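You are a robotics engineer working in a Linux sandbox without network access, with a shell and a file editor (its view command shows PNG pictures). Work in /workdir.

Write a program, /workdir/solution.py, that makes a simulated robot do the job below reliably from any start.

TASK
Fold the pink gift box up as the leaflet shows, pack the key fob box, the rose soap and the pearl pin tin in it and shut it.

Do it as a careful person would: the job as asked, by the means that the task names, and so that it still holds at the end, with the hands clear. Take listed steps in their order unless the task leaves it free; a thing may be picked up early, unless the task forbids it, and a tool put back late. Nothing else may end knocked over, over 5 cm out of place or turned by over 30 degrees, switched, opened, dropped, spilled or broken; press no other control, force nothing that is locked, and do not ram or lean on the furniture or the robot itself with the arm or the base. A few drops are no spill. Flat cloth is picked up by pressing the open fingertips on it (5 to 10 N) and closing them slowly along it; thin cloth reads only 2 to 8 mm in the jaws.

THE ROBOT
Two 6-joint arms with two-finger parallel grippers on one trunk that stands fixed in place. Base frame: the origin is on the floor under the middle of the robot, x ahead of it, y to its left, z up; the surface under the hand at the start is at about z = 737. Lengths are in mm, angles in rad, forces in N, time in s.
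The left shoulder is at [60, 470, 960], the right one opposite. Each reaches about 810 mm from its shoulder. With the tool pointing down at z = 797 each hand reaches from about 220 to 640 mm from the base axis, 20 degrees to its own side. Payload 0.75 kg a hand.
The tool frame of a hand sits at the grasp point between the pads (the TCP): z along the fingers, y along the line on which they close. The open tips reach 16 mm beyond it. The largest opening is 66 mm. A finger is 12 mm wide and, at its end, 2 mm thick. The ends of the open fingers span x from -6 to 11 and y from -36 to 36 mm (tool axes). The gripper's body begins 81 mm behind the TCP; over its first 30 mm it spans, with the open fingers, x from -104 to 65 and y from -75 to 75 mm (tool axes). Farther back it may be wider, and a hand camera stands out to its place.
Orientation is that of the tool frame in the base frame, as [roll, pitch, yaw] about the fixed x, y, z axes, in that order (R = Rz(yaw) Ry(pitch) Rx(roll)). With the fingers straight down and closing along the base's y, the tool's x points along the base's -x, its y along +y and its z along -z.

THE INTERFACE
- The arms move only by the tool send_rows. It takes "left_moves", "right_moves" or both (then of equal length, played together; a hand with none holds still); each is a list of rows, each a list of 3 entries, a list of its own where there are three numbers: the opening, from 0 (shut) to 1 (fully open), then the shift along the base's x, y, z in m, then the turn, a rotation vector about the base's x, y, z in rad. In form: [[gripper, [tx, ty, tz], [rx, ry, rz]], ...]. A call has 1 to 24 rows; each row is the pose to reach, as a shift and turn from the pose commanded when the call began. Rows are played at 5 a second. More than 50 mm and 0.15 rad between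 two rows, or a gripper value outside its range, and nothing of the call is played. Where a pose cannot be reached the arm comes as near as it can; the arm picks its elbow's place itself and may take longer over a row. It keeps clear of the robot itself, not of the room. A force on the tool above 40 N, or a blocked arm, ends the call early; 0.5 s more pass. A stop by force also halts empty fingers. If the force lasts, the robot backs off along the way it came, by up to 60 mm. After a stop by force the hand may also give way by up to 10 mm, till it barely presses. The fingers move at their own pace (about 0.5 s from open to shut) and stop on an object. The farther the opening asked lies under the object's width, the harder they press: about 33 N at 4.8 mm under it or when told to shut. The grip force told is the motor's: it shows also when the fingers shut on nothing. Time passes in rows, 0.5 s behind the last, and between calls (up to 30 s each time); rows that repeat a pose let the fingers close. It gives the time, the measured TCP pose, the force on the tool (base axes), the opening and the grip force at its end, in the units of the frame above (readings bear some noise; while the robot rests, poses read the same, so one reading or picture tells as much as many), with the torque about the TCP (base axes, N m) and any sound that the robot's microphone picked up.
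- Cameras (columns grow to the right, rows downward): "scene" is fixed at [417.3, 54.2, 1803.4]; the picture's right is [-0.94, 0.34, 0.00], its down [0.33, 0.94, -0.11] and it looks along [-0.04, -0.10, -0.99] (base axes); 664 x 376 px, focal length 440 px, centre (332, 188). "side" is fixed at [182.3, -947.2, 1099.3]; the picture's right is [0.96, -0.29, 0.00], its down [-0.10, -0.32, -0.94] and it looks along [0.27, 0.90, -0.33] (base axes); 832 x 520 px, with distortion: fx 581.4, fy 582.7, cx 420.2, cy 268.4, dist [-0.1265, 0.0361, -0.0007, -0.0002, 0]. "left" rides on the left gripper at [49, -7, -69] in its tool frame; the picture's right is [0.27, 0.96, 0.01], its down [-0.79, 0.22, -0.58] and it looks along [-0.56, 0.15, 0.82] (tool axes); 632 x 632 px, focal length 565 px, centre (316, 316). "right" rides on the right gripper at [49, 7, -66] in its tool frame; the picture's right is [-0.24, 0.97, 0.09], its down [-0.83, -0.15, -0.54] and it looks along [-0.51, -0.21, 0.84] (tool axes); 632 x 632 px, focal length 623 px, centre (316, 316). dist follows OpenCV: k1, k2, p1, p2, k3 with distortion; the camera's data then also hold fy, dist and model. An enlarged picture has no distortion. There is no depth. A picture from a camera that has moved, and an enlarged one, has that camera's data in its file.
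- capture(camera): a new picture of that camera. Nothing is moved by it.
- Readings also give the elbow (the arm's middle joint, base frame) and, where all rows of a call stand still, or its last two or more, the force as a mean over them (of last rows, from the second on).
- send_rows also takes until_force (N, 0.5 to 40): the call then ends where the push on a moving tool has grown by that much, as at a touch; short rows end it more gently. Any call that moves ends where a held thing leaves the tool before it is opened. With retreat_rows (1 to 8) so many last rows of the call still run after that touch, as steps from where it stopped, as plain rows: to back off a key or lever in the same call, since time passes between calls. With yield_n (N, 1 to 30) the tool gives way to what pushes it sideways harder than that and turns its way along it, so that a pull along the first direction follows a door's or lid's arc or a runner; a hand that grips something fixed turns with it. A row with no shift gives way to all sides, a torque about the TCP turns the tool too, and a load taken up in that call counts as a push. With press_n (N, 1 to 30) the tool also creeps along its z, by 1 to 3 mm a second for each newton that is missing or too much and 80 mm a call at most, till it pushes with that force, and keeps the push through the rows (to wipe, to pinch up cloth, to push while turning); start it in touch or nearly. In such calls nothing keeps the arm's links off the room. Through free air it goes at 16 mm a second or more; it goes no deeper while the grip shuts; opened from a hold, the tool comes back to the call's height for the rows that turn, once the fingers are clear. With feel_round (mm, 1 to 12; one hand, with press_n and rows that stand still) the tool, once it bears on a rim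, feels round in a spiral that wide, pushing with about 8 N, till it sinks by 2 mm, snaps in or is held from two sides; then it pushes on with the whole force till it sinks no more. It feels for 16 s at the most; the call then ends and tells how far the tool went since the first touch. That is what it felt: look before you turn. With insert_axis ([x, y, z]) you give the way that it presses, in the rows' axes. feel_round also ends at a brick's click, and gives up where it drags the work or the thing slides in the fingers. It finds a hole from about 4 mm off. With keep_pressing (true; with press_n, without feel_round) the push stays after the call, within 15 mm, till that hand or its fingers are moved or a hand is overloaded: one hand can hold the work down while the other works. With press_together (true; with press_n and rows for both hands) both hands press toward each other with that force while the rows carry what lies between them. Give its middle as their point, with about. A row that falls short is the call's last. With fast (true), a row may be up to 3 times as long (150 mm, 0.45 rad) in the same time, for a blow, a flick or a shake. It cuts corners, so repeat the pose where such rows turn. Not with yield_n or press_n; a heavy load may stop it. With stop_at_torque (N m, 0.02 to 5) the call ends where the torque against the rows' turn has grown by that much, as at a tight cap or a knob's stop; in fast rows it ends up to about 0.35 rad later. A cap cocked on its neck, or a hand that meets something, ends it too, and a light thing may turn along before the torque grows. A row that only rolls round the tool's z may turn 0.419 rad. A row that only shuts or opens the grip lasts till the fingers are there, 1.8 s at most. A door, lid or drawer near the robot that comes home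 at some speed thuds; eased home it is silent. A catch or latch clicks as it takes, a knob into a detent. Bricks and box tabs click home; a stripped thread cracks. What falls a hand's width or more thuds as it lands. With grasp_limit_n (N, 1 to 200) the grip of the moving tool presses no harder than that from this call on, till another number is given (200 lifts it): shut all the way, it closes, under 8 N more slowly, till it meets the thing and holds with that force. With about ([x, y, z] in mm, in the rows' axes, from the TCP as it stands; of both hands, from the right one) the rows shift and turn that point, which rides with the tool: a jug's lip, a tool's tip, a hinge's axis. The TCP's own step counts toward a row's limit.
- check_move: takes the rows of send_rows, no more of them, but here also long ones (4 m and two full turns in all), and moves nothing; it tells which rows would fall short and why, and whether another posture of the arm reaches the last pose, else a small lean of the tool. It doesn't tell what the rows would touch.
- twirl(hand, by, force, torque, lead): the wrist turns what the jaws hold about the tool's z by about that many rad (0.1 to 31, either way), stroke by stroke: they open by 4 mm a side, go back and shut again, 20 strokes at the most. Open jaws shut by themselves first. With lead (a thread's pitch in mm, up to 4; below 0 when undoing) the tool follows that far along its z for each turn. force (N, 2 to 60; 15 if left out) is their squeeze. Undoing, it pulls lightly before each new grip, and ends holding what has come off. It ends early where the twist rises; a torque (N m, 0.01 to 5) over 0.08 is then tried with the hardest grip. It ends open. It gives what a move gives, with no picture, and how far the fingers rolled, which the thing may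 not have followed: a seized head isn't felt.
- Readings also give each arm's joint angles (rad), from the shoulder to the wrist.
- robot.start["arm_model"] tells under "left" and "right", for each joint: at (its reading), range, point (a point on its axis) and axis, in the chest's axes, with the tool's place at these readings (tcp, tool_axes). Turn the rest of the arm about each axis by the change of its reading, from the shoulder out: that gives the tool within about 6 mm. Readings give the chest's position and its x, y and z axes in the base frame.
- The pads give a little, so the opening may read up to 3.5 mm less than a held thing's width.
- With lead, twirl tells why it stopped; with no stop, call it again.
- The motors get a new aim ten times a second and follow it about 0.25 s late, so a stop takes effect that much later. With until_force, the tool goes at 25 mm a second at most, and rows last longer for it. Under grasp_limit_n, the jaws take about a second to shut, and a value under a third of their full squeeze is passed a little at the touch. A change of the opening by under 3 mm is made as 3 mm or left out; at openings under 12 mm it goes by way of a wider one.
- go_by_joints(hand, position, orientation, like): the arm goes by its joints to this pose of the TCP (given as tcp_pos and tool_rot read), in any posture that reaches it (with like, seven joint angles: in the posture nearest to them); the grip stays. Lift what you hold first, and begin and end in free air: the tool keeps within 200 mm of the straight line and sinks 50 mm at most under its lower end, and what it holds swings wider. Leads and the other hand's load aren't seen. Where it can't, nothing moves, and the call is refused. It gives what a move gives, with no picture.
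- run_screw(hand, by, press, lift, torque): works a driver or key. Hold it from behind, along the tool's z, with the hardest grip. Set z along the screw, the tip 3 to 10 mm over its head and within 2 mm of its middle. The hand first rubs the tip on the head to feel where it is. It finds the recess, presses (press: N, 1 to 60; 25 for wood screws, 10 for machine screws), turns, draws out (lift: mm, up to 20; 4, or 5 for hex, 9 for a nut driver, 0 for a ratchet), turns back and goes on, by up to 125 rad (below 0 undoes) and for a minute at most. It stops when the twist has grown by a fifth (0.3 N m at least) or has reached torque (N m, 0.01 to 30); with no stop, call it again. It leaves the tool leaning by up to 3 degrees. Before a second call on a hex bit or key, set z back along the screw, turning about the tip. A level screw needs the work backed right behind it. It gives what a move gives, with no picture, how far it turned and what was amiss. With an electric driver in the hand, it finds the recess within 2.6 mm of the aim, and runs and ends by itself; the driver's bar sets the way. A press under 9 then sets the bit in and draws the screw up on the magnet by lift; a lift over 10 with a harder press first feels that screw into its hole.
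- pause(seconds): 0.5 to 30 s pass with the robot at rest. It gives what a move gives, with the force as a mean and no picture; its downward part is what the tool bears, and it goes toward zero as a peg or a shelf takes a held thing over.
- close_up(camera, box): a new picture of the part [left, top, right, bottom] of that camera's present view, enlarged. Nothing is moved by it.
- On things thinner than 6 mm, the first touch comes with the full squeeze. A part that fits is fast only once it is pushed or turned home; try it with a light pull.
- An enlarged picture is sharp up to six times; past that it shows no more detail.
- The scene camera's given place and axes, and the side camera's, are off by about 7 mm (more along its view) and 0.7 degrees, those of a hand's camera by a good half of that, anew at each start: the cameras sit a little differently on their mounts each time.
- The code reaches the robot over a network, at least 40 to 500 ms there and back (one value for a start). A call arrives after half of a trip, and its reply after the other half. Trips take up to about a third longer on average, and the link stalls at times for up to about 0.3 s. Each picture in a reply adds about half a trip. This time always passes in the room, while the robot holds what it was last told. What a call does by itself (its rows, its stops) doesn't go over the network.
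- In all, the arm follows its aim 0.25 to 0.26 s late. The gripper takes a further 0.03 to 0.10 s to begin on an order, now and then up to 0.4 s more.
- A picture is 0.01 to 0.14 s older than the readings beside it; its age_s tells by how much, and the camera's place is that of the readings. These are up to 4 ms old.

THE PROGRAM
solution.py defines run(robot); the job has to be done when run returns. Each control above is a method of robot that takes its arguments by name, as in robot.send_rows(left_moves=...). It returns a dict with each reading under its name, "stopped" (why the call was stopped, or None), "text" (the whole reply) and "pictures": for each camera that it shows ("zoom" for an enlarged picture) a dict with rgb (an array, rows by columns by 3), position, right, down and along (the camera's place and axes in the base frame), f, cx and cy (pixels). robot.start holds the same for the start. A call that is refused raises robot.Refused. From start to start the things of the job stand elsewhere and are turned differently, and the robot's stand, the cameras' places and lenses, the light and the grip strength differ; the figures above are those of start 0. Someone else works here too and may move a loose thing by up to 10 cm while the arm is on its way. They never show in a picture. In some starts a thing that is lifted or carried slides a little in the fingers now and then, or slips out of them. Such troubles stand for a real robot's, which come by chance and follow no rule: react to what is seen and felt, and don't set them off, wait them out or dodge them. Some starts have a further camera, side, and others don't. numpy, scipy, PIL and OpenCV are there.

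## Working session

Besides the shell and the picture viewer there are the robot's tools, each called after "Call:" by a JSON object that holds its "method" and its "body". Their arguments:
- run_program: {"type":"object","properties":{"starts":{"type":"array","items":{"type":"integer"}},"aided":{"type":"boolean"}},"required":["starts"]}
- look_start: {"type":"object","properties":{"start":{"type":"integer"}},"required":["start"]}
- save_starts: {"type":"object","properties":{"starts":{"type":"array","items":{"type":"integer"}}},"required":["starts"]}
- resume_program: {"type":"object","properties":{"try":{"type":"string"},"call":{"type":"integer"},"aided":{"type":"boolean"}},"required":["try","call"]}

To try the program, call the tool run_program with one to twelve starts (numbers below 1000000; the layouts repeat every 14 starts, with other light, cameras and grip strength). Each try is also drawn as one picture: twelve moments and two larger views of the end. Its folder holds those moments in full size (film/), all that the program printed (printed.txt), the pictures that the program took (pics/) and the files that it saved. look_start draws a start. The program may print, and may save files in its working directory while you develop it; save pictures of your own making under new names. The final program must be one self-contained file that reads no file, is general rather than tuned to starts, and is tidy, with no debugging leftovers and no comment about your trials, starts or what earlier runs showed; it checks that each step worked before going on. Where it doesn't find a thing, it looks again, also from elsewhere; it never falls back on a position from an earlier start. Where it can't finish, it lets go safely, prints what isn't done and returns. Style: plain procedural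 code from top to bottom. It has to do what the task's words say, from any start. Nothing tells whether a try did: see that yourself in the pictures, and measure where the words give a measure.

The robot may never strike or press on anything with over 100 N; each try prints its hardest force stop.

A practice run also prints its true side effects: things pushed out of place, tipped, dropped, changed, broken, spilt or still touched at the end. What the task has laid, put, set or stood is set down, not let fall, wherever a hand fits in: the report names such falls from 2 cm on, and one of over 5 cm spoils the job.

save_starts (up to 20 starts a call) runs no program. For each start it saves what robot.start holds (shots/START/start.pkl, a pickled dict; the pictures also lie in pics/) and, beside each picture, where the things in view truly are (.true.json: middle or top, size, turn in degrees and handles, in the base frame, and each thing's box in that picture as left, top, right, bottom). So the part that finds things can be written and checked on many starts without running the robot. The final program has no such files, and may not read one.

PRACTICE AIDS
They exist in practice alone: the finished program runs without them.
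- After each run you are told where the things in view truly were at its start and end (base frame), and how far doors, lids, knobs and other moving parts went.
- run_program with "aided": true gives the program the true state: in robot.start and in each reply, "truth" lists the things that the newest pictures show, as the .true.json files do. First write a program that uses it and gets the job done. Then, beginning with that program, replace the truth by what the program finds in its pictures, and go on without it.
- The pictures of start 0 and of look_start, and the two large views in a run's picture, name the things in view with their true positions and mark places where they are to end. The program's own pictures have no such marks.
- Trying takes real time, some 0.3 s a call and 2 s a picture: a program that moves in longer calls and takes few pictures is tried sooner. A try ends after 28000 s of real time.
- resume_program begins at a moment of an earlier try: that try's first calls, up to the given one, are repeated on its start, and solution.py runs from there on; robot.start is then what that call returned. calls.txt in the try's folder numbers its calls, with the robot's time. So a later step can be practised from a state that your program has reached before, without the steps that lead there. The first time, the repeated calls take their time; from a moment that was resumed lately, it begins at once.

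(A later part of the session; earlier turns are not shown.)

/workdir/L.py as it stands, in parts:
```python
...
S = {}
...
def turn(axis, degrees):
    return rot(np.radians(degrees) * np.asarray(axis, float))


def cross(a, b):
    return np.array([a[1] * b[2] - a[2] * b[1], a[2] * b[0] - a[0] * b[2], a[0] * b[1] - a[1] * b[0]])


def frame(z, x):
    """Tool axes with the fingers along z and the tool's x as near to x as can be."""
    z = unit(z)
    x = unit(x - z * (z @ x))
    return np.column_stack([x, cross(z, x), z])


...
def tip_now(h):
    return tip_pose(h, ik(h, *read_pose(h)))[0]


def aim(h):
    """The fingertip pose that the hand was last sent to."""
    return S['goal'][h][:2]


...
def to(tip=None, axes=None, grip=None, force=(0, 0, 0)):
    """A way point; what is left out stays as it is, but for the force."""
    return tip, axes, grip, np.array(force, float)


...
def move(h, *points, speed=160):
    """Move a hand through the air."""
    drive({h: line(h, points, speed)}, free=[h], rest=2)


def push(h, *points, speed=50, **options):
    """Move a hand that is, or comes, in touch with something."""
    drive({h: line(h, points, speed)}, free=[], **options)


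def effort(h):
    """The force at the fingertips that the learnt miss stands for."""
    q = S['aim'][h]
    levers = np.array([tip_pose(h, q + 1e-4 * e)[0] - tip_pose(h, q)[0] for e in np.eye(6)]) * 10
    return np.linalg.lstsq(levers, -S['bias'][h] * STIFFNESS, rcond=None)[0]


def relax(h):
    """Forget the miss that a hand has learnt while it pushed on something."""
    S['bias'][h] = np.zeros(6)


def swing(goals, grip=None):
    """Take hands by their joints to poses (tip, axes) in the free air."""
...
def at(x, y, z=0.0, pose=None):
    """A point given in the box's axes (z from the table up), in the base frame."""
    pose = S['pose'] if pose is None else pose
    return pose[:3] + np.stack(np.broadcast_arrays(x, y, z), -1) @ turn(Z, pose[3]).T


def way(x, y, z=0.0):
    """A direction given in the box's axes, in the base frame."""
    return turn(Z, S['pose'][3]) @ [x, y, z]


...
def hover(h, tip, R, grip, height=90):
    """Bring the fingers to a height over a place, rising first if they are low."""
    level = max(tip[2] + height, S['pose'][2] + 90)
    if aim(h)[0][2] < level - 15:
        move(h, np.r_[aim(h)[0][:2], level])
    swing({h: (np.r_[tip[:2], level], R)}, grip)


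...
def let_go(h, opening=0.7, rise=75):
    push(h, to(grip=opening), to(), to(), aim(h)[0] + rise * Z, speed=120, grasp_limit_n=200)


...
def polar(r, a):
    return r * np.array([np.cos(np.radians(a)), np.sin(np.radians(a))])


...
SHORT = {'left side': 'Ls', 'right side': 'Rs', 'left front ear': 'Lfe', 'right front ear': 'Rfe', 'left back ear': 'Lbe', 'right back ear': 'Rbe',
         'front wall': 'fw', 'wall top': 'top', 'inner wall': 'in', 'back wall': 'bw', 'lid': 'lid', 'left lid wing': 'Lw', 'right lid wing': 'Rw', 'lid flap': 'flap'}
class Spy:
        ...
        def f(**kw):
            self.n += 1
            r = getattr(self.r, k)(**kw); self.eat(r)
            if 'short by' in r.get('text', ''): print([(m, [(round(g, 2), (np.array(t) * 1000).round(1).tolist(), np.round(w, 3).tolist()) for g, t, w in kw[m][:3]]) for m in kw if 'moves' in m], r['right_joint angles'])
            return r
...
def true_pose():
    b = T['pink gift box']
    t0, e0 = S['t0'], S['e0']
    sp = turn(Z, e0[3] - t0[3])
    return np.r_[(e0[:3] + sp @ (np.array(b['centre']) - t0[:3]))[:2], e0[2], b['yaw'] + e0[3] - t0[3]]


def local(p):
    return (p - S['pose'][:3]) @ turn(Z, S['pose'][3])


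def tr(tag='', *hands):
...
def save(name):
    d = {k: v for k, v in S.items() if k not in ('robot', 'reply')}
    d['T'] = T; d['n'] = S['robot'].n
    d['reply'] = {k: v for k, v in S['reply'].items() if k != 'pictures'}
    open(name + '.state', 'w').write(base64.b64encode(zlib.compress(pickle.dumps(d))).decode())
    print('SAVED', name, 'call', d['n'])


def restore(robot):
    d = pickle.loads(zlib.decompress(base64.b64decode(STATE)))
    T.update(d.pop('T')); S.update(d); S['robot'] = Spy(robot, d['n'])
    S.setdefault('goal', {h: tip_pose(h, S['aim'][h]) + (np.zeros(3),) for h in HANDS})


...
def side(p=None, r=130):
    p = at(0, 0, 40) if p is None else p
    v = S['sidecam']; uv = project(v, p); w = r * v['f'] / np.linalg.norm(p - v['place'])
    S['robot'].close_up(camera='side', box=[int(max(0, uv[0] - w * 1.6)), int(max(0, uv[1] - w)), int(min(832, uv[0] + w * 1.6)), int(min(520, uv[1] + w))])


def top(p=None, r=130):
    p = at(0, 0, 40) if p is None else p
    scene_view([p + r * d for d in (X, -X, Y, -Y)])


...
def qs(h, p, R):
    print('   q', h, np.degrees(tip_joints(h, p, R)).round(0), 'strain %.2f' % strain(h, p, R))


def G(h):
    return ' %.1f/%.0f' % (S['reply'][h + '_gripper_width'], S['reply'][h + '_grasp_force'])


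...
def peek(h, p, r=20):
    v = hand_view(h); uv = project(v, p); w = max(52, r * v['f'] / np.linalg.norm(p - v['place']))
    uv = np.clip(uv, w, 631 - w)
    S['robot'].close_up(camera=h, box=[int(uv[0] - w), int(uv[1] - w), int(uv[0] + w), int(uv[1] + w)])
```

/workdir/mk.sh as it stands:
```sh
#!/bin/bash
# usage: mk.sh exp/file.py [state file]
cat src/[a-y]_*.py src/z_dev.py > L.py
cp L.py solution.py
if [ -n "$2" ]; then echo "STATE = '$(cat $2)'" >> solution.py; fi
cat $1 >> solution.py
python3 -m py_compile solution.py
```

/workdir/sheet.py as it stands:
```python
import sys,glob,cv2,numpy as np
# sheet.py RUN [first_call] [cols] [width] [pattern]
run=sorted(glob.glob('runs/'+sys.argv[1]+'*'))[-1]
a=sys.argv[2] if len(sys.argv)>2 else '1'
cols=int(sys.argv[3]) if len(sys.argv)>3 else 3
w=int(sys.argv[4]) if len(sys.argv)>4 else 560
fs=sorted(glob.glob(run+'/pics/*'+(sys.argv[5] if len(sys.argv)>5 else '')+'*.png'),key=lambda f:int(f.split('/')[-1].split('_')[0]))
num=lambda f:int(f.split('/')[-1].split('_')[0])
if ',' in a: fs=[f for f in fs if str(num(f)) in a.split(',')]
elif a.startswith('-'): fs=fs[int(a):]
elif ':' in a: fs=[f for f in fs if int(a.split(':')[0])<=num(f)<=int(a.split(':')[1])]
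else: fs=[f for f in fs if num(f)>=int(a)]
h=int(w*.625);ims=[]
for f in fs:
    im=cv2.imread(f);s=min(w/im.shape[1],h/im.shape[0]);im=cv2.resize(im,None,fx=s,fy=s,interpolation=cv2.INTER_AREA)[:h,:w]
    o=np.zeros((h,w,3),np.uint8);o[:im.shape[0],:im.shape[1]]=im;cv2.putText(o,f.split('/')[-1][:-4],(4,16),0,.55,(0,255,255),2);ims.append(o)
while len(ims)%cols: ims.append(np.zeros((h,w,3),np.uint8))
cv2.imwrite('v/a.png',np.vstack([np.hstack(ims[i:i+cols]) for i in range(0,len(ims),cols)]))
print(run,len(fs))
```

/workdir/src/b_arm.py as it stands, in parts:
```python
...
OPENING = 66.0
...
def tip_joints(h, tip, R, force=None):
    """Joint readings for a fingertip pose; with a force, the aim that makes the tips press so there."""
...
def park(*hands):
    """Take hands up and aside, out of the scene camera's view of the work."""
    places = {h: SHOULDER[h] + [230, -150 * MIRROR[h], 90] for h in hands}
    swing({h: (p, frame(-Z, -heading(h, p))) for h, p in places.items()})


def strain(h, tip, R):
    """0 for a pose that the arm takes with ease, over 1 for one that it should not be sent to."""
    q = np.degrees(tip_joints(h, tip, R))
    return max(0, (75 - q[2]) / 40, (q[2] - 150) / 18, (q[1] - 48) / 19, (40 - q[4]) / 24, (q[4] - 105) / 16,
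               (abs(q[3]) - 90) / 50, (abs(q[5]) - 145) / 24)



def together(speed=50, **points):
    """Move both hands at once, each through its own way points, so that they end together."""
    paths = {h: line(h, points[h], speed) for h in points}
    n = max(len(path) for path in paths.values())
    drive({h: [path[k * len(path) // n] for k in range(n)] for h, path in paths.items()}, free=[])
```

Call:
{"method": "resume_program", "body": {"try": "051_start4", "call": 246, "aided": true}}

```text
start 4: the program ran to its end; ended at 601 s after 17 calls; force stops 0; side effects: order box front is still touched; order box inner is still touched; picture: runs/053_start4/film.png
truly, at the start (base frame, mm): pink gift box middle [395.0, -13.0, 735.0], turned -179.0 degrees; key fob box middle [404.0, 385.0, 743.0], turned 174.0 degrees; pink gift box inside top [395.0, -15.0, 737.0], turned -179.0 degrees; rose soap middle [523.0, 276.0, 743.0], turned -164.0 degrees; pearl pin tin middle [251.0, 241.0, 743.0], turned 58.0 degrees; pink gift box right side middle [282.0, -16.0, 735.0], turned to -0.0 degrees (shut 90.0, open 0.0); pink gift box front wall middle [393.0, 95.0, 735.0], turned to -0.0 degrees (shut 90.0, open 0.0); pink gift box right front ear middle [280.0, 92.0, 735.0], turned to -0.0 degrees (shut 90.0, open 0.0); pink gift box wall top middle [392.0, 125.0, 735.0], turned to -0.0 degrees (shut 90.0, open 0.0); pink gift box back wall middle [397.0, -121.0, 735.0], turned to -0.0 degrees (shut 90.0, open 0.0); pink gift box inner wall middle [391.0, 154.0, 735.0], turned to -0.0 degrees (shut 90.0, open 0.0); pink gift box right back ear middle [284.0, -123.0, 735.0], turned to 0.0 degrees (shut 90.0, open 0.0); pink gift box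 left side middle [508.0, -11.0, 735.0], turned to -0.0 degrees (shut 90.0, open 0.0); pink gift box left front ear middle [506.0, 97.0, 735.0], turned to -0.0 degrees (shut 90.0, open 0.0); pink gift box left back ear middle [510.0, -118.0, 735.0], turned to 0.0 degrees (shut 90.0, open 0.0); pink gift box lid middle [399.0, -224.0, 735.0], turned to 0.0 degrees (shut 90.0, open 0.0)
truly, at the end (base frame, mm): pink gift box middle [378.0, -4.0, 735.0], turned 180.0 degrees; key fob box middle [404.0, 385.0, 743.0], turned 174.0 degrees; pink gift box inside top [378.0, -5.0, 737.0], turned 180.0 degrees; rose soap middle [523.0, 276.0, 743.0], turned -164.0 degrees; pearl pin tin middle [251.0, 241.0, 743.0], turned 58.0 degrees; pink gift box inner wall middle [378.0, 68.0, 767.0], turned to 118.7 degrees (shut 90.0, open 0.0); pink gift box front wall middle [378.0, 78.0, 762.0], turned to 89.9 degrees (shut 90.0, open 0.0); pink gift box wall top middle [378.0, 75.0, 791.0], turned to 49.4 degrees (shut 90.0, open 0.0); pink gift box left back ear middle [435.0, -85.0, 762.0], turned to 83.3 degrees (shut 90.0, open 0.0); pink gift box back wall middle [378.0, -112.0, 735.0], turned to 0.1 degrees (shut 90.0, open 0.0); pink gift box right back ear middle [321.0, -85.0, 762.0], turned to 83.8 degrees (shut 90.0, open 0.0); pink gift box left side middle [464.0, -4.0, 762.0], turned to 90.0 degrees (shut 90.0, open 0.0); pink gift box right side middle [291.0, -4.0, 762.0], turned to 90.1 degrees (shut 90.0, open 0.0); pink gift box lid middle [378.0, -215.0, 735.0], turned to 0.0 degrees (shut 90.0, open 0.0); pink gift box left lid wing middle [480.0, -218.0, 735.0], turned to 0.7 degrees (shut 90.0, open 0.0); pink gift box right lid wing middle [275.0, -218.0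, 736.0], turned to 1.3 degrees (shut 90.0, open 0.0)
truly, parts that move: pink gift box right side turns from 90 (shut) to 0 (open) degrees: -0 at the start, -0 to 90.1 on the way, 90.1 at the end; pink gift box front wall turns from 90 (shut) to 0 (open) degrees: -0 at the start, -0 to 90.6 on the way, 89.9 at the end; pink gift box right front ear turns from 90 (shut) to 0 (open) degrees: -0 at the start, -0 to 90 on the way, 90 at the end; pink gift box wall top turns from 90 (shut) to 0 (open) degrees: -0 at the start, -0 to 59.5 on the way, 49.4 at the end; pink gift box back wall turns from 90 (shut) to 0 (open) degrees: -0 at the start, -1.1 to 0.3 on the way, 0.1 at the end; pink gift box inner wall turns from 90 (shut) to 0 (open) degrees: -0 at the start, -0 to 123.6 on the way, 118.7 at the end; pink gift box right back ear turns from 90 (shut) to 0 (open) degrees: 0 at the start, 0 to 84.2 on the way, 83.8 at the end; pink gift box left side turns from 90 (shut) to 0 (open) degrees: -0 at the start, -0 to 90 on the way, 90 at the end
[[ 0.   1.   0. ]
 [ 1.  -0.   0.2]
 [ 0.2  0.  -1. ]]
[254] seen 8.0/33 Rs=89.9 Rfe~90.0 fw=90.5 top=59.5 in=120.0 box[-3.  1.] -2 t0 | l [  1.9 -77.6  22.1] e[1.9 0.7 2.1] F[-1.  2. 19.]
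[255] open 9.5/12 Rs=90.0 Rfe~90.0 fw=90.5 top=55.8 in=122.3 box[-6.  0.] 0 t1 | l [  1.8 -78.   20.1] e[1.8 0.3 0.1] F[-1.  2.  0.]
[258] open 11.2/5 Rs=90.1 Rfe~90.0 fw=90.5 top=52.9 in=122.3 box[-7. -1.] 0 t0 | l [  1.3 -78.1  20.3] e[1.3 0.3 0.3] F[-2.  3. -3.]
[261] open 16.0/2 Rs=90.1 Rfe~90.0 fw=89.9 top=49.4 in=118.7 box[-8. -1.] 0 t0 | l [  0.3 -76.7  21.7] e[0.3 1.6 1.7] F[-5.  7. -3.]
```

```bash
cd /workdir && python3 sheet.py 053 -10 4 500; python3 - <<'E'
import cv2,glob,numpy as np
fs=sorted(glob.glob('runs/053*/pics/*.png'),key=lambda f:int(f.split('/')[-1].split('_')[0]))[-10:]
fs=[fs[i] for i in (0,1,3,5,7,9)]
ims=[cv2.resize(cv2.imread(f),(520,520)) for f in fs]
cv2.imwrite('v/a.png',np.vstack([np.hstack(ims[:3]),np.hstack(ims[3:])]))
E
```

```text
runs/053_start4 10
```

View /workdir/v/a.png

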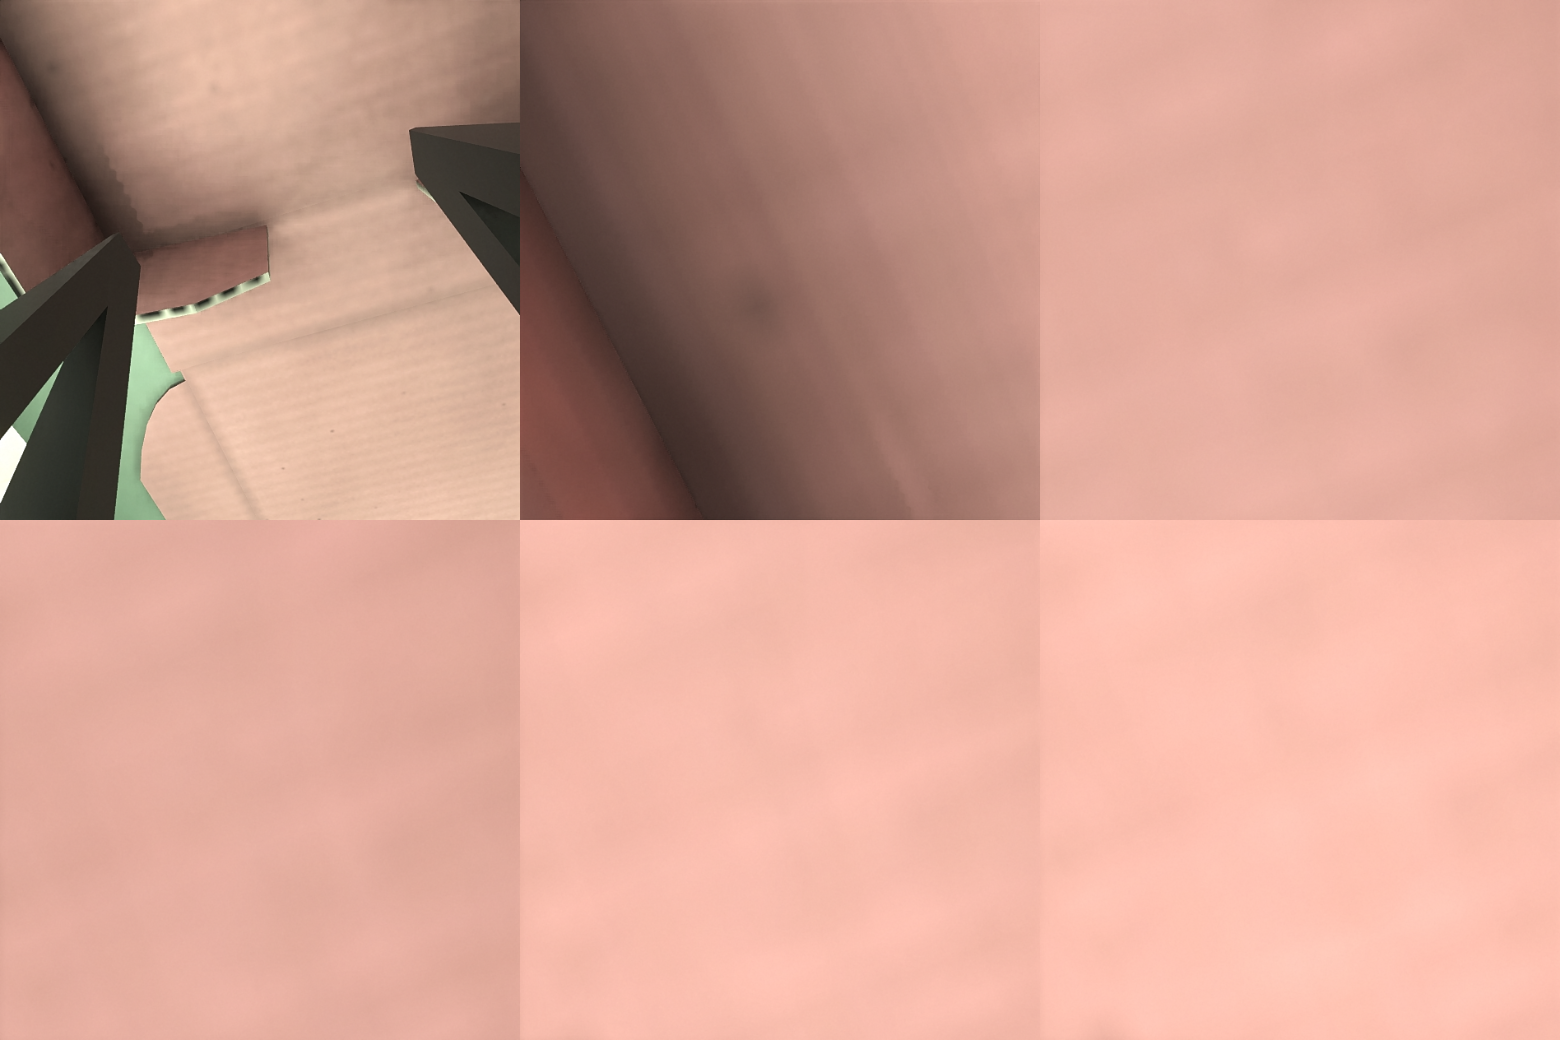

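```bash
cd /workdir && cat > exp/e26.py <<'E'
def run(robot):
    restore(robot)
    for k in ('left back ear', 'right back ear', 'right lid wing', 'left side', 'left front ear', 'right side', 'right front ear'): SHORT.pop(k)
    h = 'left'
    tip, R = aim(h)
    push(h, to(force=-12 * Z))
    let_go('right', 1)
    p = at(-30, 40, 45); Rr = frame(way(0, -0.5, -1), way(0, 1))
    hover('right', p, Rr, 1); move('right', p)
    peek('right', at(-55, -75, 5), 22)
    tr('seen' + G(h), h)
    crease = cross(way(0, -1), Z)
    for a, f, g in ((0, 20, 0), (-4, 20, 0), (-8, 20, 0), (-12, 20, 0), (-16, 20, 0), (-20, 20, 0)):
        gap = 9 * np.cos(np.radians(a)) - 36 * np.sin(np.radians(a))
        p = tip + way(0, -4.5, 0) + turn(crease, a) @ way(0, gap / 2, 0)
        push(h, to(p, turn(crease, a) @ R, 0, -f * Z))
        tr('lean %d' % a + G(h), h)
        if a in (-8, -16): peek('right', at(-55, -75, 5), 22)
E
./mk.sh exp/e26.py runs/051_start4/pinched.state
cat > grid.py <<'E'
import cv2,glob,numpy as np,sys
run=sorted(glob.glob('runs/*'))[-1]
fs=sorted(glob.glob(run+'/pics/*.png'),key=lambda f:int(f.split('/')[-1].split('_')[0]))
fs=[fs[int(i)] for i in sys.argv[1].split(',')]; hh=int(sys.argv[2]) if len(sys.argv)>2 else 420
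ims=[cv2.imread(f) for f in fs]
cv2.imwrite('v/a.png',np.hstack([cv2.resize(i,(i.shape[1]*hh//i.shape[0],hh),interpolation=cv2.INTER_AREA) for i in ims]))
E
```

```text
(no output)
```

Call:
{"method": "resume_program", "body": {"try": "051_start4", "call": 246, "aided": true}}

```text
start 4: the program ran to its end; ended at 608 s after 18 calls; force stops 0; side effects: order box front is still touched; order box inner is still touched; order box left back ear is still touched; picture: runs/054_start4/film.png
truly, at the start (base frame, mm): pink gift box middle [395.0, -13.0, 735.0], turned -179.0 degrees; key fob box middle [404.0, 385.0, 743.0], turned 174.0 degrees; pink gift box inside top [395.0, -15.0, 737.0], turned -179.0 degrees; rose soap middle [523.0, 276.0, 743.0], turned -164.0 degrees; pearl pin tin middle [251.0, 241.0, 743.0], turned 58.0 degrees; pink gift box right side middle [282.0, -16.0, 735.0], turned to -0.0 degrees (shut 90.0, open 0.0); pink gift box front wall middle [393.0, 95.0, 735.0], turned to -0.0 degrees (shut 90.0, open 0.0); pink gift box right front ear middle [280.0, 92.0, 735.0], turned to -0.0 degrees (shut 90.0, open 0.0); pink gift box wall top middle [392.0, 125.0, 735.0], turned to -0.0 degrees (shut 90.0, open 0.0); pink gift box back wall middle [397.0, -121.0, 735.0], turned to -0.0 degrees (shut 90.0, open 0.0); pink gift box inner wall middle [391.0, 154.0, 735.0], turned to -0.0 degrees (shut 90.0, open 0.0); pink gift box right back ear middle [284.0, -123.0, 735.0], turned to 0.0 degrees (shut 90.0, open 0.0); pink gift box left side middle [508.0, -11.0, 735.0], turned to -0.0 degrees (shut 90.0, open 0.0); pink gift box left front ear middle [506.0, 97.0, 735.0], turned to -0.0 degrees (shut 90.0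, open 0.0); pink gift box left back ear middle [510.0, -118.0, 735.0], turned to 0.0 degrees (shut 90.0, open 0.0); pink gift box lid middle [399.0, -224.0, 735.0], turned to 0.0 degrees (shut 90.0, open 0.0)
truly, at the end (base frame, mm): pink gift box middle [374.0, -5.0, 748.0], turned 179.0 degrees; key fob box middle [404.0, 385.0, 743.0], turned 174.0 degrees; pink gift box inside top [374.0, -7.0, 750.0], turned 179.0 degrees; rose soap middle [523.0, 276.0, 743.0], turned -164.0 degrees; pearl pin tin middle [251.0, 241.0, 743.0], turned 58.0 degrees; pink gift box inner wall middle [376.0, 73.0, 766.0], turned to 117.7 degrees (shut 90.0, open 0.0); pink gift box front wall middle [376.0, 79.0, 761.0], turned to 90.3 degrees (shut 90.0, open 0.0); pink gift box wall top middle [376.0, 81.0, 790.0], turned to 60.5 degrees (shut 90.0, open 0.0); pink gift box left back ear middle [431.0, -89.0, 789.0], turned to 71.9 degrees (shut 90.0, open 0.0); pink gift box left front ear middle [433.0, 75.0, 762.0], turned to 89.8 degrees (shut 90.0, open 0.0); pink gift box back wall middle [372.0, -112.0, 765.0], turned to -2.1 degrees (shut 90.0, open 0.0); pink gift box left side middle [461.0, -3.0, 775.0], turned to 89.9 degrees (shut 90.0, open 0.0); pink gift box right back ear middle [315.0, -80.0, 788.0], turned to 84.2 degrees (shut 90.0, open 0.0); pink gift box right side middle [288.0, 1.0, 775.0], turned to 89.9 degrees (shut 90.0, open 0.0); pink gift box lid middle [369.0, -215.0, 777.0], turned to -1.0 degrees (shut 90.0, open 0.0); pink gift box left lid wing middle [472.0, -220.0, 778.0], turned to 0.7 degrees (shut 90.0, open 0.0)
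truly, parts that move: pink gift box right side turns from 90 (shut) to 0 (open) degrees: -0 at the start, -0 to 89.9 on the way, 89.9 at the end; pink gift box front wall turns from 90 (shut) to 0 (open) degrees: -0 at the start, -0 to 90.6 on the way, 90.3 at the end; pink gift box right front ear turns from 90 (shut) to 0 (open) degrees: -0 at the start, -0 to 90 on the way, 90 at the end; pink gift box wall top turns from 90 (shut) to 0 (open) degrees: -0 at the start, -0 to 60.8 on the way, 60.5 at the end; pink gift box back wall turns from 90 (shut) to 0 (open) degrees: -0 at the start, -2.1 to 0.1 on the way, -2.1 at the end; pink gift box inner wall turns from 90 (shut) to 0 (open) degrees: -0 at the start, -0 to 123.6 on the way, 117.7 at the end; pink gift box right back ear turns from 90 (shut) to 0 (open) degrees: 0 at the start, 0 to 84.2 on the way, 84.2 at the end; pink gift box left side turns from 90 (shut) to 0 (open) degrees: -0 at the start, -0 to 89.9 on the way, 89.9 at the end
[254] seen 8.0/33 fw=90.5 top=59.7 in=119.8 box[-3.  1.] -1 t0 | l [  1.8 -77.6  22.1] e[1.8 0.7 2.1] F[-1.  1. 18.]
[255] lean 0 8.0/33 fw=90.5 top=59.8 in=119.7 box[-3.  1.] -1 t0 | l [  1.8 -77.6  22.1] e[1.8 0.7 2.1] F[ 4. -5. 25.]
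[256] lean -4 8.2/33 fw=90.5 top=60.1 in=119.4 bw=-1.5 box[-3.  1.] -1 t2 | l [  1.8 -78.4  21.6] e[ 1.8 -1.3  1.2] F[-2.  2. 30.]
[257] lean -8 8.2/33 fw=90.5 top=60.5 in=119.1 bw=-1.5 box[-4.  1.] -1 t6 | l [  1.5 -79.8  21.8] e[ 1.5 -3.8  0.9] F[-0. -1. 30.]
[260] lean -12 8.5/33 fw=90.4 top=60.8 in=118.8 bw=-1.5 box[-4.  0.] -1 t8 | l [  1.1 -79.8  21.5] e[ 1.1 -4.9 -0.2] F[-1. -1. 31.]
[261] lean -16 9.0/33 fw=90.4 top=60.8 in=118.7 bw=-1.7 box[-4.  0.] -1 t8 | l [  1.4 -79.6  21.4] e[ 1.4 -5.6 -1.2] F[ 1. -2. 23.]
[264] lean -20 10.5/34 fw=90.3 top=60.5 in=117.7 bw=-2.1 lid=-1.0 box[-4.  0.] -1 t9 | l [  1.1 -79.3  21.1] e[ 1.1 -6.2 -2.5] F[-4.  1. 26.]
```

```bash
cd /workdir && python3 grid.py -6,-5,-3,-1 400
```

```text
(no output)
```

View /workdir/v/a.png

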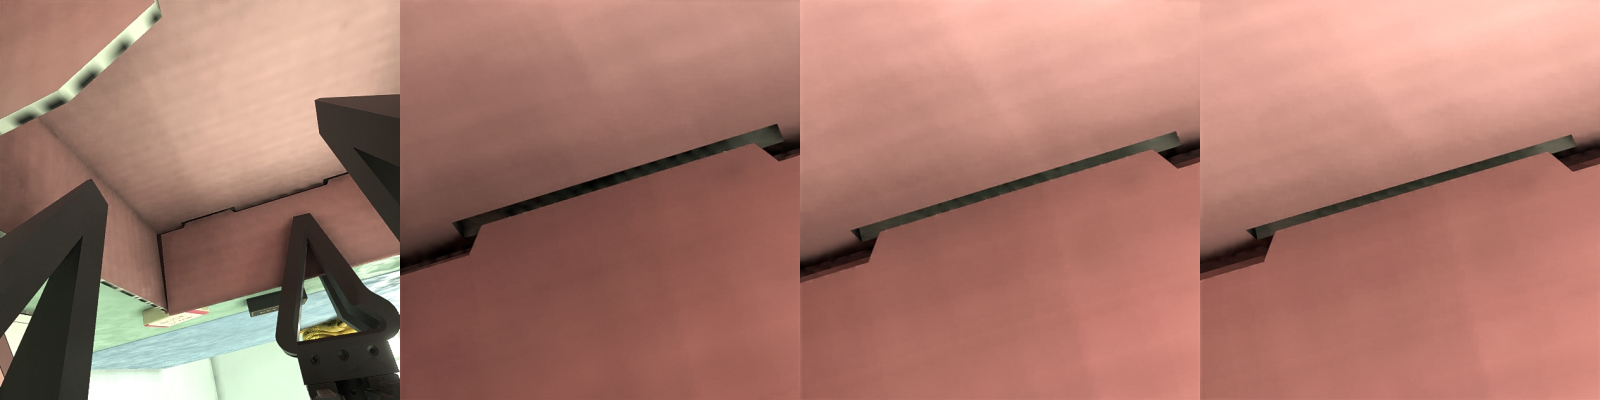

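```bash
cd /workdir && cat > exp/e26.py <<'E'
def run(robot):
    restore(robot)
    for k in ('left back ear', 'right back ear', 'right lid wing', 'left side', 'left front ear', 'right side', 'right front ear'): SHORT.pop(k)
    h = 'left'
    tip, R = aim(h)
    push(h, to(force=-6 * Z), rest=6)
    let_go('right', 1)
    S['pose'] = true_pose(); tr('free', h)
    p = at(70, local(tip_now(h))[1] + 2.5, 59); Rr = frame(way(-0.35, -0.5, -1), way(0, -1))
    qs('right', p, Rr)
    swing({'right': (p + way(10, 60, 40), Rr)}, 0); move('right', p + 20 * Z); move('right', p + 6 * Z)
    tr('above', 'right'); side(p, 100)
    push(h, to(grip=0), rest=4, grasp_limit_n=9)
    tr('loose' + G(h), h)
    for z in (1, -2, -4, -5, -5, -5, -5, -5, -5, -5, -5, -5):
        move('right', p + z * Z, speed=50)
        tr('press' + G(h) + str(effort('right').round()), 'right')
        if np.linalg.norm(S['reply']['right_contact_force']) > 33: break
    push('right', to(), rest=15); tr('wait' + G(h), 'right'); side(p, 100)
    relax('right'); push('right', p + way(10, 40, 50))
    let_go(h, 0.5); tr('free')
E
./mk.sh exp/e26.py runs/051_start4/pinched.state
```

```text
(no output)
```

Call:
{"method": "resume_program", "body": {"try": "051_start4", "call": 246, "aided": true}}

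```text
start 4: the program ran to its end; ended at 623 s after 23 calls; force stops 0; side effects: none; picture: runs/055_start4/film.png
truly, at the start (base frame, mm): pink gift box middle [395.0, -13.0, 735.0], turned -179.0 degrees; key fob box middle [404.0, 385.0, 743.0], turned 174.0 degrees; pink gift box inside top [395.0, -15.0, 737.0], turned -179.0 degrees; rose soap middle [523.0, 276.0, 743.0], turned -164.0 degrees; pearl pin tin middle [251.0, 241.0, 743.0], turned 58.0 degrees; pink gift box right side middle [282.0, -16.0, 735.0], turned to -0.0 degrees (shut 90.0, open 0.0); pink gift box front wall middle [393.0, 95.0, 735.0], turned to -0.0 degrees (shut 90.0, open 0.0); pink gift box right front ear middle [280.0, 92.0, 735.0], turned to -0.0 degrees (shut 90.0, open 0.0); pink gift box wall top middle [392.0, 125.0, 735.0], turned to -0.0 degrees (shut 90.0, open 0.0); pink gift box back wall middle [397.0, -121.0, 735.0], turned to -0.0 degrees (shut 90.0, open 0.0); pink gift box inner wall middle [391.0, 154.0, 735.0], turned to -0.0 degrees (shut 90.0, open 0.0); pink gift box right back ear middle [284.0, -123.0, 735.0], turned to 0.0 degrees (shut 90.0, open 0.0); pink gift box left side middle [508.0, -11.0, 735.0], turned to -0.0 degrees (shut 90.0, open 0.0); pink gift box left front ear middle [506.0, 97.0, 735.0], turned to -0.0 degrees (shut 90.0, open 0.0); pink gift box left back ear middle [510.0, -118.0, 735.0], turned to 0.0 degrees (shut 90.0, open 0.0); pink gift box lid middle [399.0, -224.0, 735.0], turned to 0.0 degrees (shut 90.0, open 0.0)
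truly, at the end (base frame, mm): pink gift box middle [377.0, -5.0, 735.0], turned 180.0 degrees; key fob box middle [404.0, 385.0, 743.0], turned 174.0 degrees; pink gift box inside top [377.0, -7.0, 737.0], turned 180.0 degrees; rose soap middle [523.0, 276.0, 743.0], turned -164.0 degrees; pearl pin tin middle [251.0, 241.0, 743.0], turned 58.0 degrees; pink gift box wall top middle [378.0, 73.0, 788.0], turned to 85.0 degrees (shut 90.0, open 0.0); pink gift box inner wall middle [378.0, 69.0, 763.0], turned to 94.1 degrees (shut 90.0, open 0.0); pink gift box front wall middle [378.0, 76.0, 762.0], turned to 89.5 degrees (shut 90.0, open 0.0); pink gift box right front ear middle [321.0, 73.0, 762.0], turned to 89.6 degrees (shut 90.0, open 0.0); pink gift box right side middle [291.0, -5.0, 762.0], turned to 89.9 degrees (shut 90.0, open 0.0); pink gift box left front ear middle [435.0, 73.0, 762.0], turned to 89.6 degrees (shut 90.0, open 0.0); pink gift box left side middle [464.0, -6.0, 762.0], turned to 89.9 degrees (shut 90.0, open 0.0); pink gift box right back ear middle [320.0, -86.0, 762.0], turned to 84.2 degrees (shut 90.0, open 0.0); pink gift box left back ear middle [434.0, -87.0, 762.0], turned to 83.7 degrees (shut 90.0, open 0.0); pink gift box back wall middle [377.0, -114.0, 735.0], turned to 0.0 degrees (shut 90.0, open 0.0); pink gift box right lid wing middle [274.0, -220.0, 736.0], turned to 1.3 degrees (shut 90.0, open 0.0)
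truly, parts that move: pink gift box right side turns from 90 (shut) to 0 (open) degrees: -0 at the start, -0 to 89.9 on the way, 89.9 at the end; pink gift box front wall turns from 90 (shut) to 0 (open) degrees: -0 at the start, -0 to 90.6 on the way, 89.5 at the end; pink gift box right front ear turns from 90 (shut) to 0 (open) degrees: -0 at the start, -0 to 90 on the way, 89.6 at the end; pink gift box wall top turns from 90 (shut) to 0 (open) degrees: -0 at the start, -0 to 86.7 on the way, 85 at the end; pink gift box back wall turns from 90 (shut) to 0 (open) degrees: -0 at the start, -1.5 to 0.1 on the way, 0 at the end; pink gift box inner wall turns from 90 (shut) to 0 (open) degrees: -0 at the start, -0 to 123.6 on the way, 94.1 at the end; pink gift box right back ear turns from 90 (shut) to 0 (open) degrees: 0 at the start, 0 to 84.2 on the way, 84.2 at the end; pink gift box left side turns from 90 (shut) to 0 (open) degrees: -0 at the start, -0 to 89.9 on the way, 89.9 at the end
[248] free fw=90.5 top=58.9 in=120.5 box[0. 0.] 0 t0 | l [  7.6 -78.3  22.2] e[1.8 0.9 2.2] F[-1. -0. 13.]
   q right [ 69.  40.  85. -20.  25. 174.] strain 1.22
[251] above fw=90.5 top=59.2 in=120.2 box[0. 0.] 1 t0 | r [ 70.7 -76.6  64.8] e[ 0.7 -0.8 -0.2] F[-1. -1.  2.]
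[253] loose 8.5/12 fw=90.5 top=59.5 in=119.9 box[-2.  1.] 1 t0 | l [  6.6 -77.3  22.8] e[0.8 1.9 2.8] F[ 1. -2. -2.]
[254] press 8.5/12[ 3.  6. -7.] fw=90.5 top=59.6 in=119.8 box[-3.  1.] 1 t1 | r [ 70.2 -76.   61.6] e[ 0.2 -0.1  1.6] F[2. 3. 6.]
[255] press 8.5/12[  5.  10. -11.] fw=90.5 top=59.8 in=119.7 box[-3.  1.] 1 t1 | r [ 70.1 -76.2  61.5] e[ 0.1 -0.3  4.5] F[ 2.  5. 10.]
[256] press 8.5/10[  6.  12. -15.] fw=90.5 top=60.4 in=119.1 bw=-1.4 box[-4. -0.] 1 t1 | r [ 68.9 -78.5  61.4] e[-1.1 -2.7  6.4] F[ 2.  7. 15.]
[257] press 8.8/10[  5.  11. -18.] fw=90.5 top=60.7 in=118.8 bw=-1.5 box[-4. -0.] 1 t2 | r [ 68.6 -80.   61.5] e[-1.4 -4.1  7.5] F[ 4.  9. 16.]
[258] press 8.8/10[  5.   9. -20.] fw=90.5 top=60.8 in=118.8 bw=-1.5 box[-4. -0.] 1 t2 | r [ 68.4 -80.2  61.4] e[-1.6 -4.3  7.4] F[ 1.  3. 19.]
[259] press 8.8/11[  5.   9. -23.] fw=90.4 top=61.1 in=118.4 bw=-1.5 box[-4. -1.] 1 t2 | r [ 68.3 -79.9  61.3] e[-1.7 -4.1  7.3] F[ 2.  6. 24.]
[260] press 8.8/11[  4.   8. -25.] fw=90.4 top=62.5 in=117.2 bw=-1.5 box[-4. -1.] 1 t2 | r [ 68.2 -79.8  61.2] e[-1.8 -4.   7.2] F[ 1.  3. 25.]
[261] press 8.8/11[  4.   8. -27.] fw=90.2 top=66.0 in=113.9 bw=-1.2 box[-5. -1.] 1 t1 | r [ 68.2 -79.5  60.8] e[-1.8 -3.6  6.8] F[-1. -0. 27.]
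[262] press 8.8/11[  4.  10. -31.] fw=89.9 top=74.6 in=105.6 box[-5. -1.] 1 t1 | r [ 68.3 -78.2  60. ] e[-1.7 -2.4  6. ] F[-1. -2. 27.]
   [263] heard: click, click
[263] press 8.8/11[  5.  12. -34.] fw=90.0 top=79.9 in=100.5 box[-5. -2.] 1 t1 | r [ 68.4 -77.8  59.5] e[-1.6 -2.   5.5] F[-1.  1. 28.]
[264] press 9.0/11[  6.  14. -37.] fw=90.4 top=83.8 in=96.6 box[-5. -2.] 1 t1 | r [ 68.4 -77.4  58.9] e[-1.6 -1.6  4.9] F[ 0.  2. 31.]
[265] press 9.0/11[  6.  16. -40.] fw=90.4 top=84.3 in=96.2 box[-5. -2.] 1 t1 | r [ 68.4 -77.4  58.9] e[-1.6 -1.5  4.9] F[-1.  0. 32.]
[266] wait 9.0/11 fw=90.4 top=86.1 in=94.4 box[-5. -2.] 1 t1 | r [ 68.6 -77.2  58.7] e[-1.4 -1.4  4.7] F[-2. -1. 34.]
[269] free fw=89.5 top=85.0 in=94.1 box[-4. -1.] 2 t0
```

```bash
cd /workdir && python3 grid.py -2,-1 400
```

```text
(no output)
```

View /workdir/v/a.png

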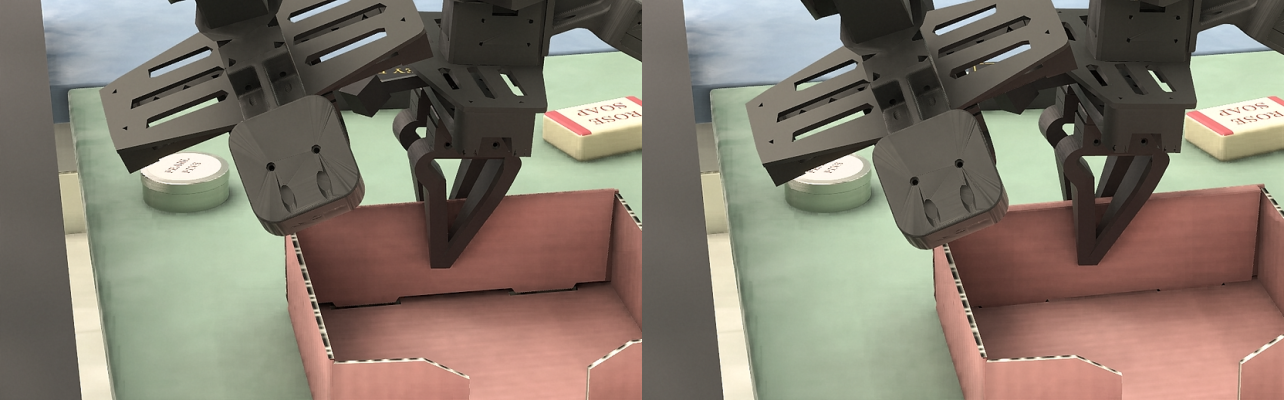

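```bash
cd /workdir && cp exp/e26.py exp/e26_click.py && python3 - <<'E'
s=open('src/b_arm.py').read()
s=s.replace('''

def together(''','''
def easiest(h, poses, tilts=range(-25, 26, 5), liked=0):
    """The turn of the tool, by half a roll or about its closing line, with which these poses are the easiest."""
    choices = []
    for roll in (0, 180):
        for tilt in tilts:
            change = turn(Y, tilt) @ turn(Z, roll)
            rolls = [tip_joints(h, p, R @ change)[5] for p, R in poses]
            worst = max(strain(h, p, R @ change) for p, R in poses) + 5 * (np.abs(np.diff(rolls + rolls[-1:])).max() > np.pi)
            choices.append((2 * worst**2 + abs(tilt - liked) / 60 + np.abs(rolls).mean() / 10, change))
    return min(choices, key=lambda c: c[0])[1]


def together(''')
open('src/b_arm.py','w').write(s)
E
cat > src/g_lid.py <<'E'

# ---------------------------------------------------------------- the lid

def lid_pose(back, lid, flap, r):
    """Pose of fingers that hold the lid's flap from its free edge, r from its crease."""
    y, z = [81.7, 1.5] + polar(52.9, back) + polar(152.6, back + lid) + polar(r, back + lid + flap)
    return at(0, y, z), frame(-way(0, *polar(1, back + lid + flap)), way(1, 0))


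def steps(*marks, size=8):
    """Rows of angles that lead through the marks in small steps."""
    return [row for a, b in zip(marks, marks[1:]) for row in np.linspace(a, b, 2 + int(np.abs(np.subtract(a, b)).max() / size))[1:]]

E
cat > exp/e27.py <<'E'
def run(robot):
    restore(robot)
    for k in ('left back ear', 'left side', 'left front ear', 'right side', 'right front ear'): SHORT.pop(k)
    h = 'left'
    push(h, to(force=-6 * Z), rest=6)
    let_go('right', 1)
    S['pose'] = true_pose()
    p = at(70, local(tip_now(h))[1] + 2.5, 59); Rr = frame(way(-0.35, -0.5, -1), way(0, -1))
    swing({'right': (p + way(10, 60, 40), Rr)}, 0); move('right', p + 20 * Z); move('right', p + 6 * Z)
    push(h, to(grip=0), rest=4, grasp_limit_n=7)
    for z in (-3, -5, -5, -5, -5, -5, -5, -5, -5, -5, -5, -5):
        move('right', p + z * Z, speed=50)
        if 'click' in S['reply']['text']: break
        if S['reply']['right_contact_force'][2] > 18:
            push('right', to(), rest=12)
            tr('press' + G(h), 'right')
        if 'click' in S['reply']['text']: break
    relax('right'); push('right', p + way(10, 40, 50))
    push(h, to(grip=0, force=-8 * Z), rest=3, grasp_limit_n=200)
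    park('right'); tr('clicked'); S['pose'] = true_pose(); save('clicked')
    for k in ('front wall', 'wall top', 'inner wall'): SHORT.pop(k)
    tip, R = aim(h)
    push(h, to(tip + 8 * Z, turn(way(1, 0), 5) @ R)); tr('tilted', h)
    marks = steps((35, 0, 0), (92, 0, 0), (40, 80, 0), (48, 45, 0))
    change = easiest('right', [lid_pose(*m, 22) for m in marks[::2]] + [lid_pose(3, 0, 32, 22)])
    R0 = lid_pose(35, 0, 0, 22)[1] @ change
    def under(b, r):
        return at(0, *([81.7, 1.5] + polar(r, b) + polar(25, 125)))
    hover('right', under(2, 275), R0, 50 / OPENING)
    qs('right', under(2, 275), R0)
    move('right', under(2, 275)); move('right', under(2, 230)); side(at(0, 200, 80), 200)
    together(100, left=[to(tip, R), to(force=-12 * Z)], right=[under(6, 230)])
    push('right', *[under(b, 230) for b in (12, 18, 24, 30, 35)], speed=100); tr('35', h, 'right')
    push('right', to(lid_pose(37, 0, 0, 22)[0], R0, 0), rest=4); tr('pinch' + G('right'), 'right')
    for a, b in (((37, 0, 0), (92, 0, 0)), ((92, 0, 0), (40, 80, 0)), ((40, 80, 0), (48, 45, 0))):
        push('right', *[to(p, Q @ change) for p, Q in [lid_pose(*m, 22) for m in steps(a, b)]], speed=120, rest=8)
        tr(str(b) + G('right'), 'right'); qs('right', *aim('right')); side(at(0, 100, 120), 200)
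    let_go('right', 1, 60); park('right'); side(at(0, 100, 120), 200); top(); tr('end'); S['pose'] = true_pose(); save('lidup')
E
./mk.sh exp/e27.py runs/051_start4/pinched.state
```

```text
(no output)
```

Call:
{"method": "resume_program", "body": {"try": "051_start4", "call": 246, "aided": true}}

```text
start 4: the program crashed; ended at 657 s after 33 calls; force stops 0; side effects: order box front is still touched; order box inner is still touched; order box flap is still touched; picture: runs/056_start4/film.png
truly, at the start (base frame, mm): pink gift box middle [395.0, -13.0, 735.0], turned -179.0 degrees; key fob box middle [404.0, 385.0, 743.0], turned 174.0 degrees; pink gift box inside top [395.0, -15.0, 737.0], turned -179.0 degrees; rose soap middle [523.0, 276.0, 743.0], turned -164.0 degrees; pearl pin tin middle [251.0, 241.0, 743.0], turned 58.0 degrees; pink gift box right side middle [282.0, -16.0, 735.0], turned to -0.0 degrees (shut 90.0, open 0.0); pink gift box front wall middle [393.0, 95.0, 735.0], turned to -0.0 degrees (shut 90.0, open 0.0); pink gift box right front ear middle [280.0, 92.0, 735.0], turned to -0.0 degrees (shut 90.0, open 0.0); pink gift box wall top middle [392.0, 125.0, 735.0], turned to -0.0 degrees (shut 90.0, open 0.0); pink gift box back wall middle [397.0, -121.0, 735.0], turned to -0.0 degrees (shut 90.0, open 0.0); pink gift box inner wall middle [391.0, 154.0, 735.0], turned to -0.0 degrees (shut 90.0, open 0.0); pink gift box right back ear middle [284.0, -123.0, 735.0], turned to 0.0 degrees (shut 90.0, open 0.0); pink gift box left side middle [508.0, -11.0, 735.0], turned to -0.0 degrees (shut 90.0, open 0.0); pink gift box left front ear middle [506.0, 97.0, 735.0], turned to -0.0 degrees (shut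 90.0, open 0.0); pink gift box left back ear middle [510.0, -118.0, 735.0], turned to 0.0 degrees (shut 90.0, open 0.0); pink gift box lid middle [399.0, -224.0, 735.0], turned to 0.0 degrees (shut 90.0, open 0.0)
truly, at the end (base frame, mm): pink gift box middle [378.0, -3.0, 735.0], turned -179.0 degrees; key fob box middle [404.0, 385.0, 743.0], turned 174.0 degrees; pink gift box inside top [378.0, -5.0, 737.0], turned -179.0 degrees; rose soap middle [523.0, 276.0, 743.0], turned -164.0 degrees; pearl pin tin middle [251.0, 241.0, 743.0], turned 58.0 degrees; pink gift box inner wall middle [377.0, 72.0, 763.0], turned to 100.1 degrees (shut 90.0, open 0.0); pink gift box front wall middle [377.0, 79.0, 762.0], turned to 90.0 degrees (shut 90.0, open 0.0); pink gift box wall top middle [377.0, 75.0, 789.0], turned to 80.3 degrees (shut 90.0, open 0.0); pink gift box lid flap middle [379.0, -48.0, 932.0], turned to -0.5 degrees (shut 90.0, open 0.0); pink gift box right side middle [292.0, -4.0, 762.0], turned to 89.6 degrees (shut 90.0, open 0.0); pink gift box left side middle [465.0, -2.0, 762.0], turned to 89.4 degrees (shut 90.0, open 0.0); pink gift box lid middle [380.0, -90.0, 842.0], turned to 69.5 degrees (shut 90.0, open 0.0); pink gift box right lid wing middle [277.0, -89.0, 845.0], turned to 1.3 degrees (shut 90.0, open 0.0); pink gift box left lid wing middle [482.0, -86.0, 845.0], turned to 0.7 degrees (shut 90.0, open 0.0); pink gift box right back ear middle [322.0, -84.0, 762.0], turned to 86.5 degrees (shut 90.0, open 0.0); pink gift box left back ear middle [437.0, -82.0, 762.0], turned to 86.2 degrees (shut 90.0, open 0.0)
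truly, parts that move: pink gift box right side turns from 90 (shut) to 0 (open) degrees: -0 at the start, -0 to 89.9 on the way, 89.6 at the end; pink gift box front wall turns from 90 (shut) to 0 (open) degrees: -0 at the start, -0 to 90.6 on the way, 90 at the end; pink gift box right front ear turns from 90 (shut) to 0 (open) degrees: -0 at the start, -0 to 90 on the way, 89.6 at the end; pink gift box wall top turns from 90 (shut) to 0 (open) degrees: -0 at the start, -0 to 80.7 on the way, 80.3 at the end; pink gift box back wall turns from 90 (shut) to 0 (open) degrees: -0 at the start, -1.7 to 75.2 on the way, 75.2 at the end; pink gift box inner wall turns from 90 (shut) to 0 (open) degrees: -0 at the start, -0 to 123.6 on the way, 100.1 at the end; pink gift box right back ear turns from 90 (shut) to 0 (open) degrees: 0 at the start, 0 to 88.7 on the way, 86.5 at the end; pink gift box left side turns from 90 (shut) to 0 (open) degrees: -0 at the start, -0 to 89.9 on the way, 89.4 at the end
-4. -1.] 1 t1 | r [ 68.4 -78.8  61.1] e[-1.6 -3.   7.1] F[ 2.  7. 21.]
[259] press 8.8/8 Rbe=84.2 fw=90.4 top=62.1 in=117.5 Rw=1.3 box[-4. -2.] 1 t1 | r [ 68.4 -79.   60.9] e[-1.6 -3.1  6.9] F[ 1.  7. 24.]
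[261] press 8.8/9 Rbe=84.2 fw=90.3 top=64.3 in=115.5 Rw=1.3 box[-3. -2.] 1 t1 | r [ 68.3 -79.1  60.7] e[-1.7 -3.2  6.7] F[ 1.  6. 26.]
   [263] heard: click, click
[263] press 9.0/7 Rbe=84.2 fw=89.9 top=80.7 in=99.7 Rw=1.3 box[-4. -2.] 1 t1 | r [ 68.4 -78.2  59. ] e[-1.6 -2.4  5. ] F[ 2.  6. 27.]
[267] clicked Rbe=84.2 fw=89.7 top=80.6 in=99.9 Rw=1.3 box[-4. -0.] 2 t0
SAVED clicked call 267
[268] tilted Rbe=84.2 bw=-1.7 Rw=1.3 box[-1. -1.] -0 t4 | l [  6.7 -81.3  27.1] e[-0.3 -1.9 -0.9] F[-5.  6. -4.]
   q right [  -9.   33.  143.  107.   57. -100.] strain 0.34
[274] 35 Rbe=84.2 bw~-1.7 lid=13.4 Rw=1.3 flap=2.0 box[-1. -3.] 1 t1 | l [  7.2 -81.5  21.5] e[ 0.2 -2.2  1.5] F[ 4. -7. 19.] | r [ -2.9 255.8 157.2] e[-2.9  0.1  3.3] F[-1.  0. -5.]
[275] pinch 1.8/33 Rbe=84.4 bw~-1.7 lid=13.2 Rw=1.3 flap=-4.3 box[-1. -3.] 1 t0 | r [ -3.1 266.7 140.1] e[-3.1  3.3  1.7] F[-1.  2.  4.]
[277] (92, 0, 0) 1.8/33 Rbe=88.7 bw=75.2 lid=22.3 Rw=1.3 flap=-5.5 box[-1. -3.] 1 t0 | r [ -3.1  71.5 235.4] e[-3.1 -2.3  6.5] F[3. 5. 1.]
   q right [ 61.  21.  80. -25.  68.  70.] strain 0.00
   [279] right hand out of reach, approached as far as the arm can: row 10 (row 10: the arm would meet the other arm; short by 8.0 mm and 0.052 rad)
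[('right_moves', [(0.0, [-0.1, 3.9, -0.6], [-0.044, -0.001, -0.001]), (0.0, [-0.3, 7.8, -1.9], [-0.088, -0.002, -0.003]), (0.0, [-0.4, 11.6, -3.9], [-0.132, -0.003, -0.004])])] [1.155, 0.777, 0.0, 0.84, -0.595, 1.674, 1.068]
Traceback (most recent call last):
  File "solution.py", line 906, in run
    push('right', *[to(p, Q @ change) for p, Q in [lid_pose(*m, 22) for m in steps(a, b)]], speed=120, rest=8)
    ~~~~^^^^^^^^^^^^^^^^^^^^^^^^^^^^^^^^^^^^^^^^^^^^^^^^^^^^^^^^^^^^^^^^^^^^^^^^^^^^^^^^^^^^^^^^^^^^^^^^^^^^^^
  File "solution.py", line 217, in push
    drive({h: line(h, points, speed)}, free=[], **options)
    ~~~~~^^^^^^^^^^^^^^^^^^^^^^^^^^^^^^^^^^^^^^^^^^^^^^^^^
  File "solution.py", line 183, in drive
    raise RuntimeError('a move was stopped: %s' % (stopped or 'out of reach'))
RuntimeError: a move was stopped: out of reach
```

```bash
cd /workdir && python3 sheet.py 056 -6 3 480
```

```text
runs/056_start4 3
```

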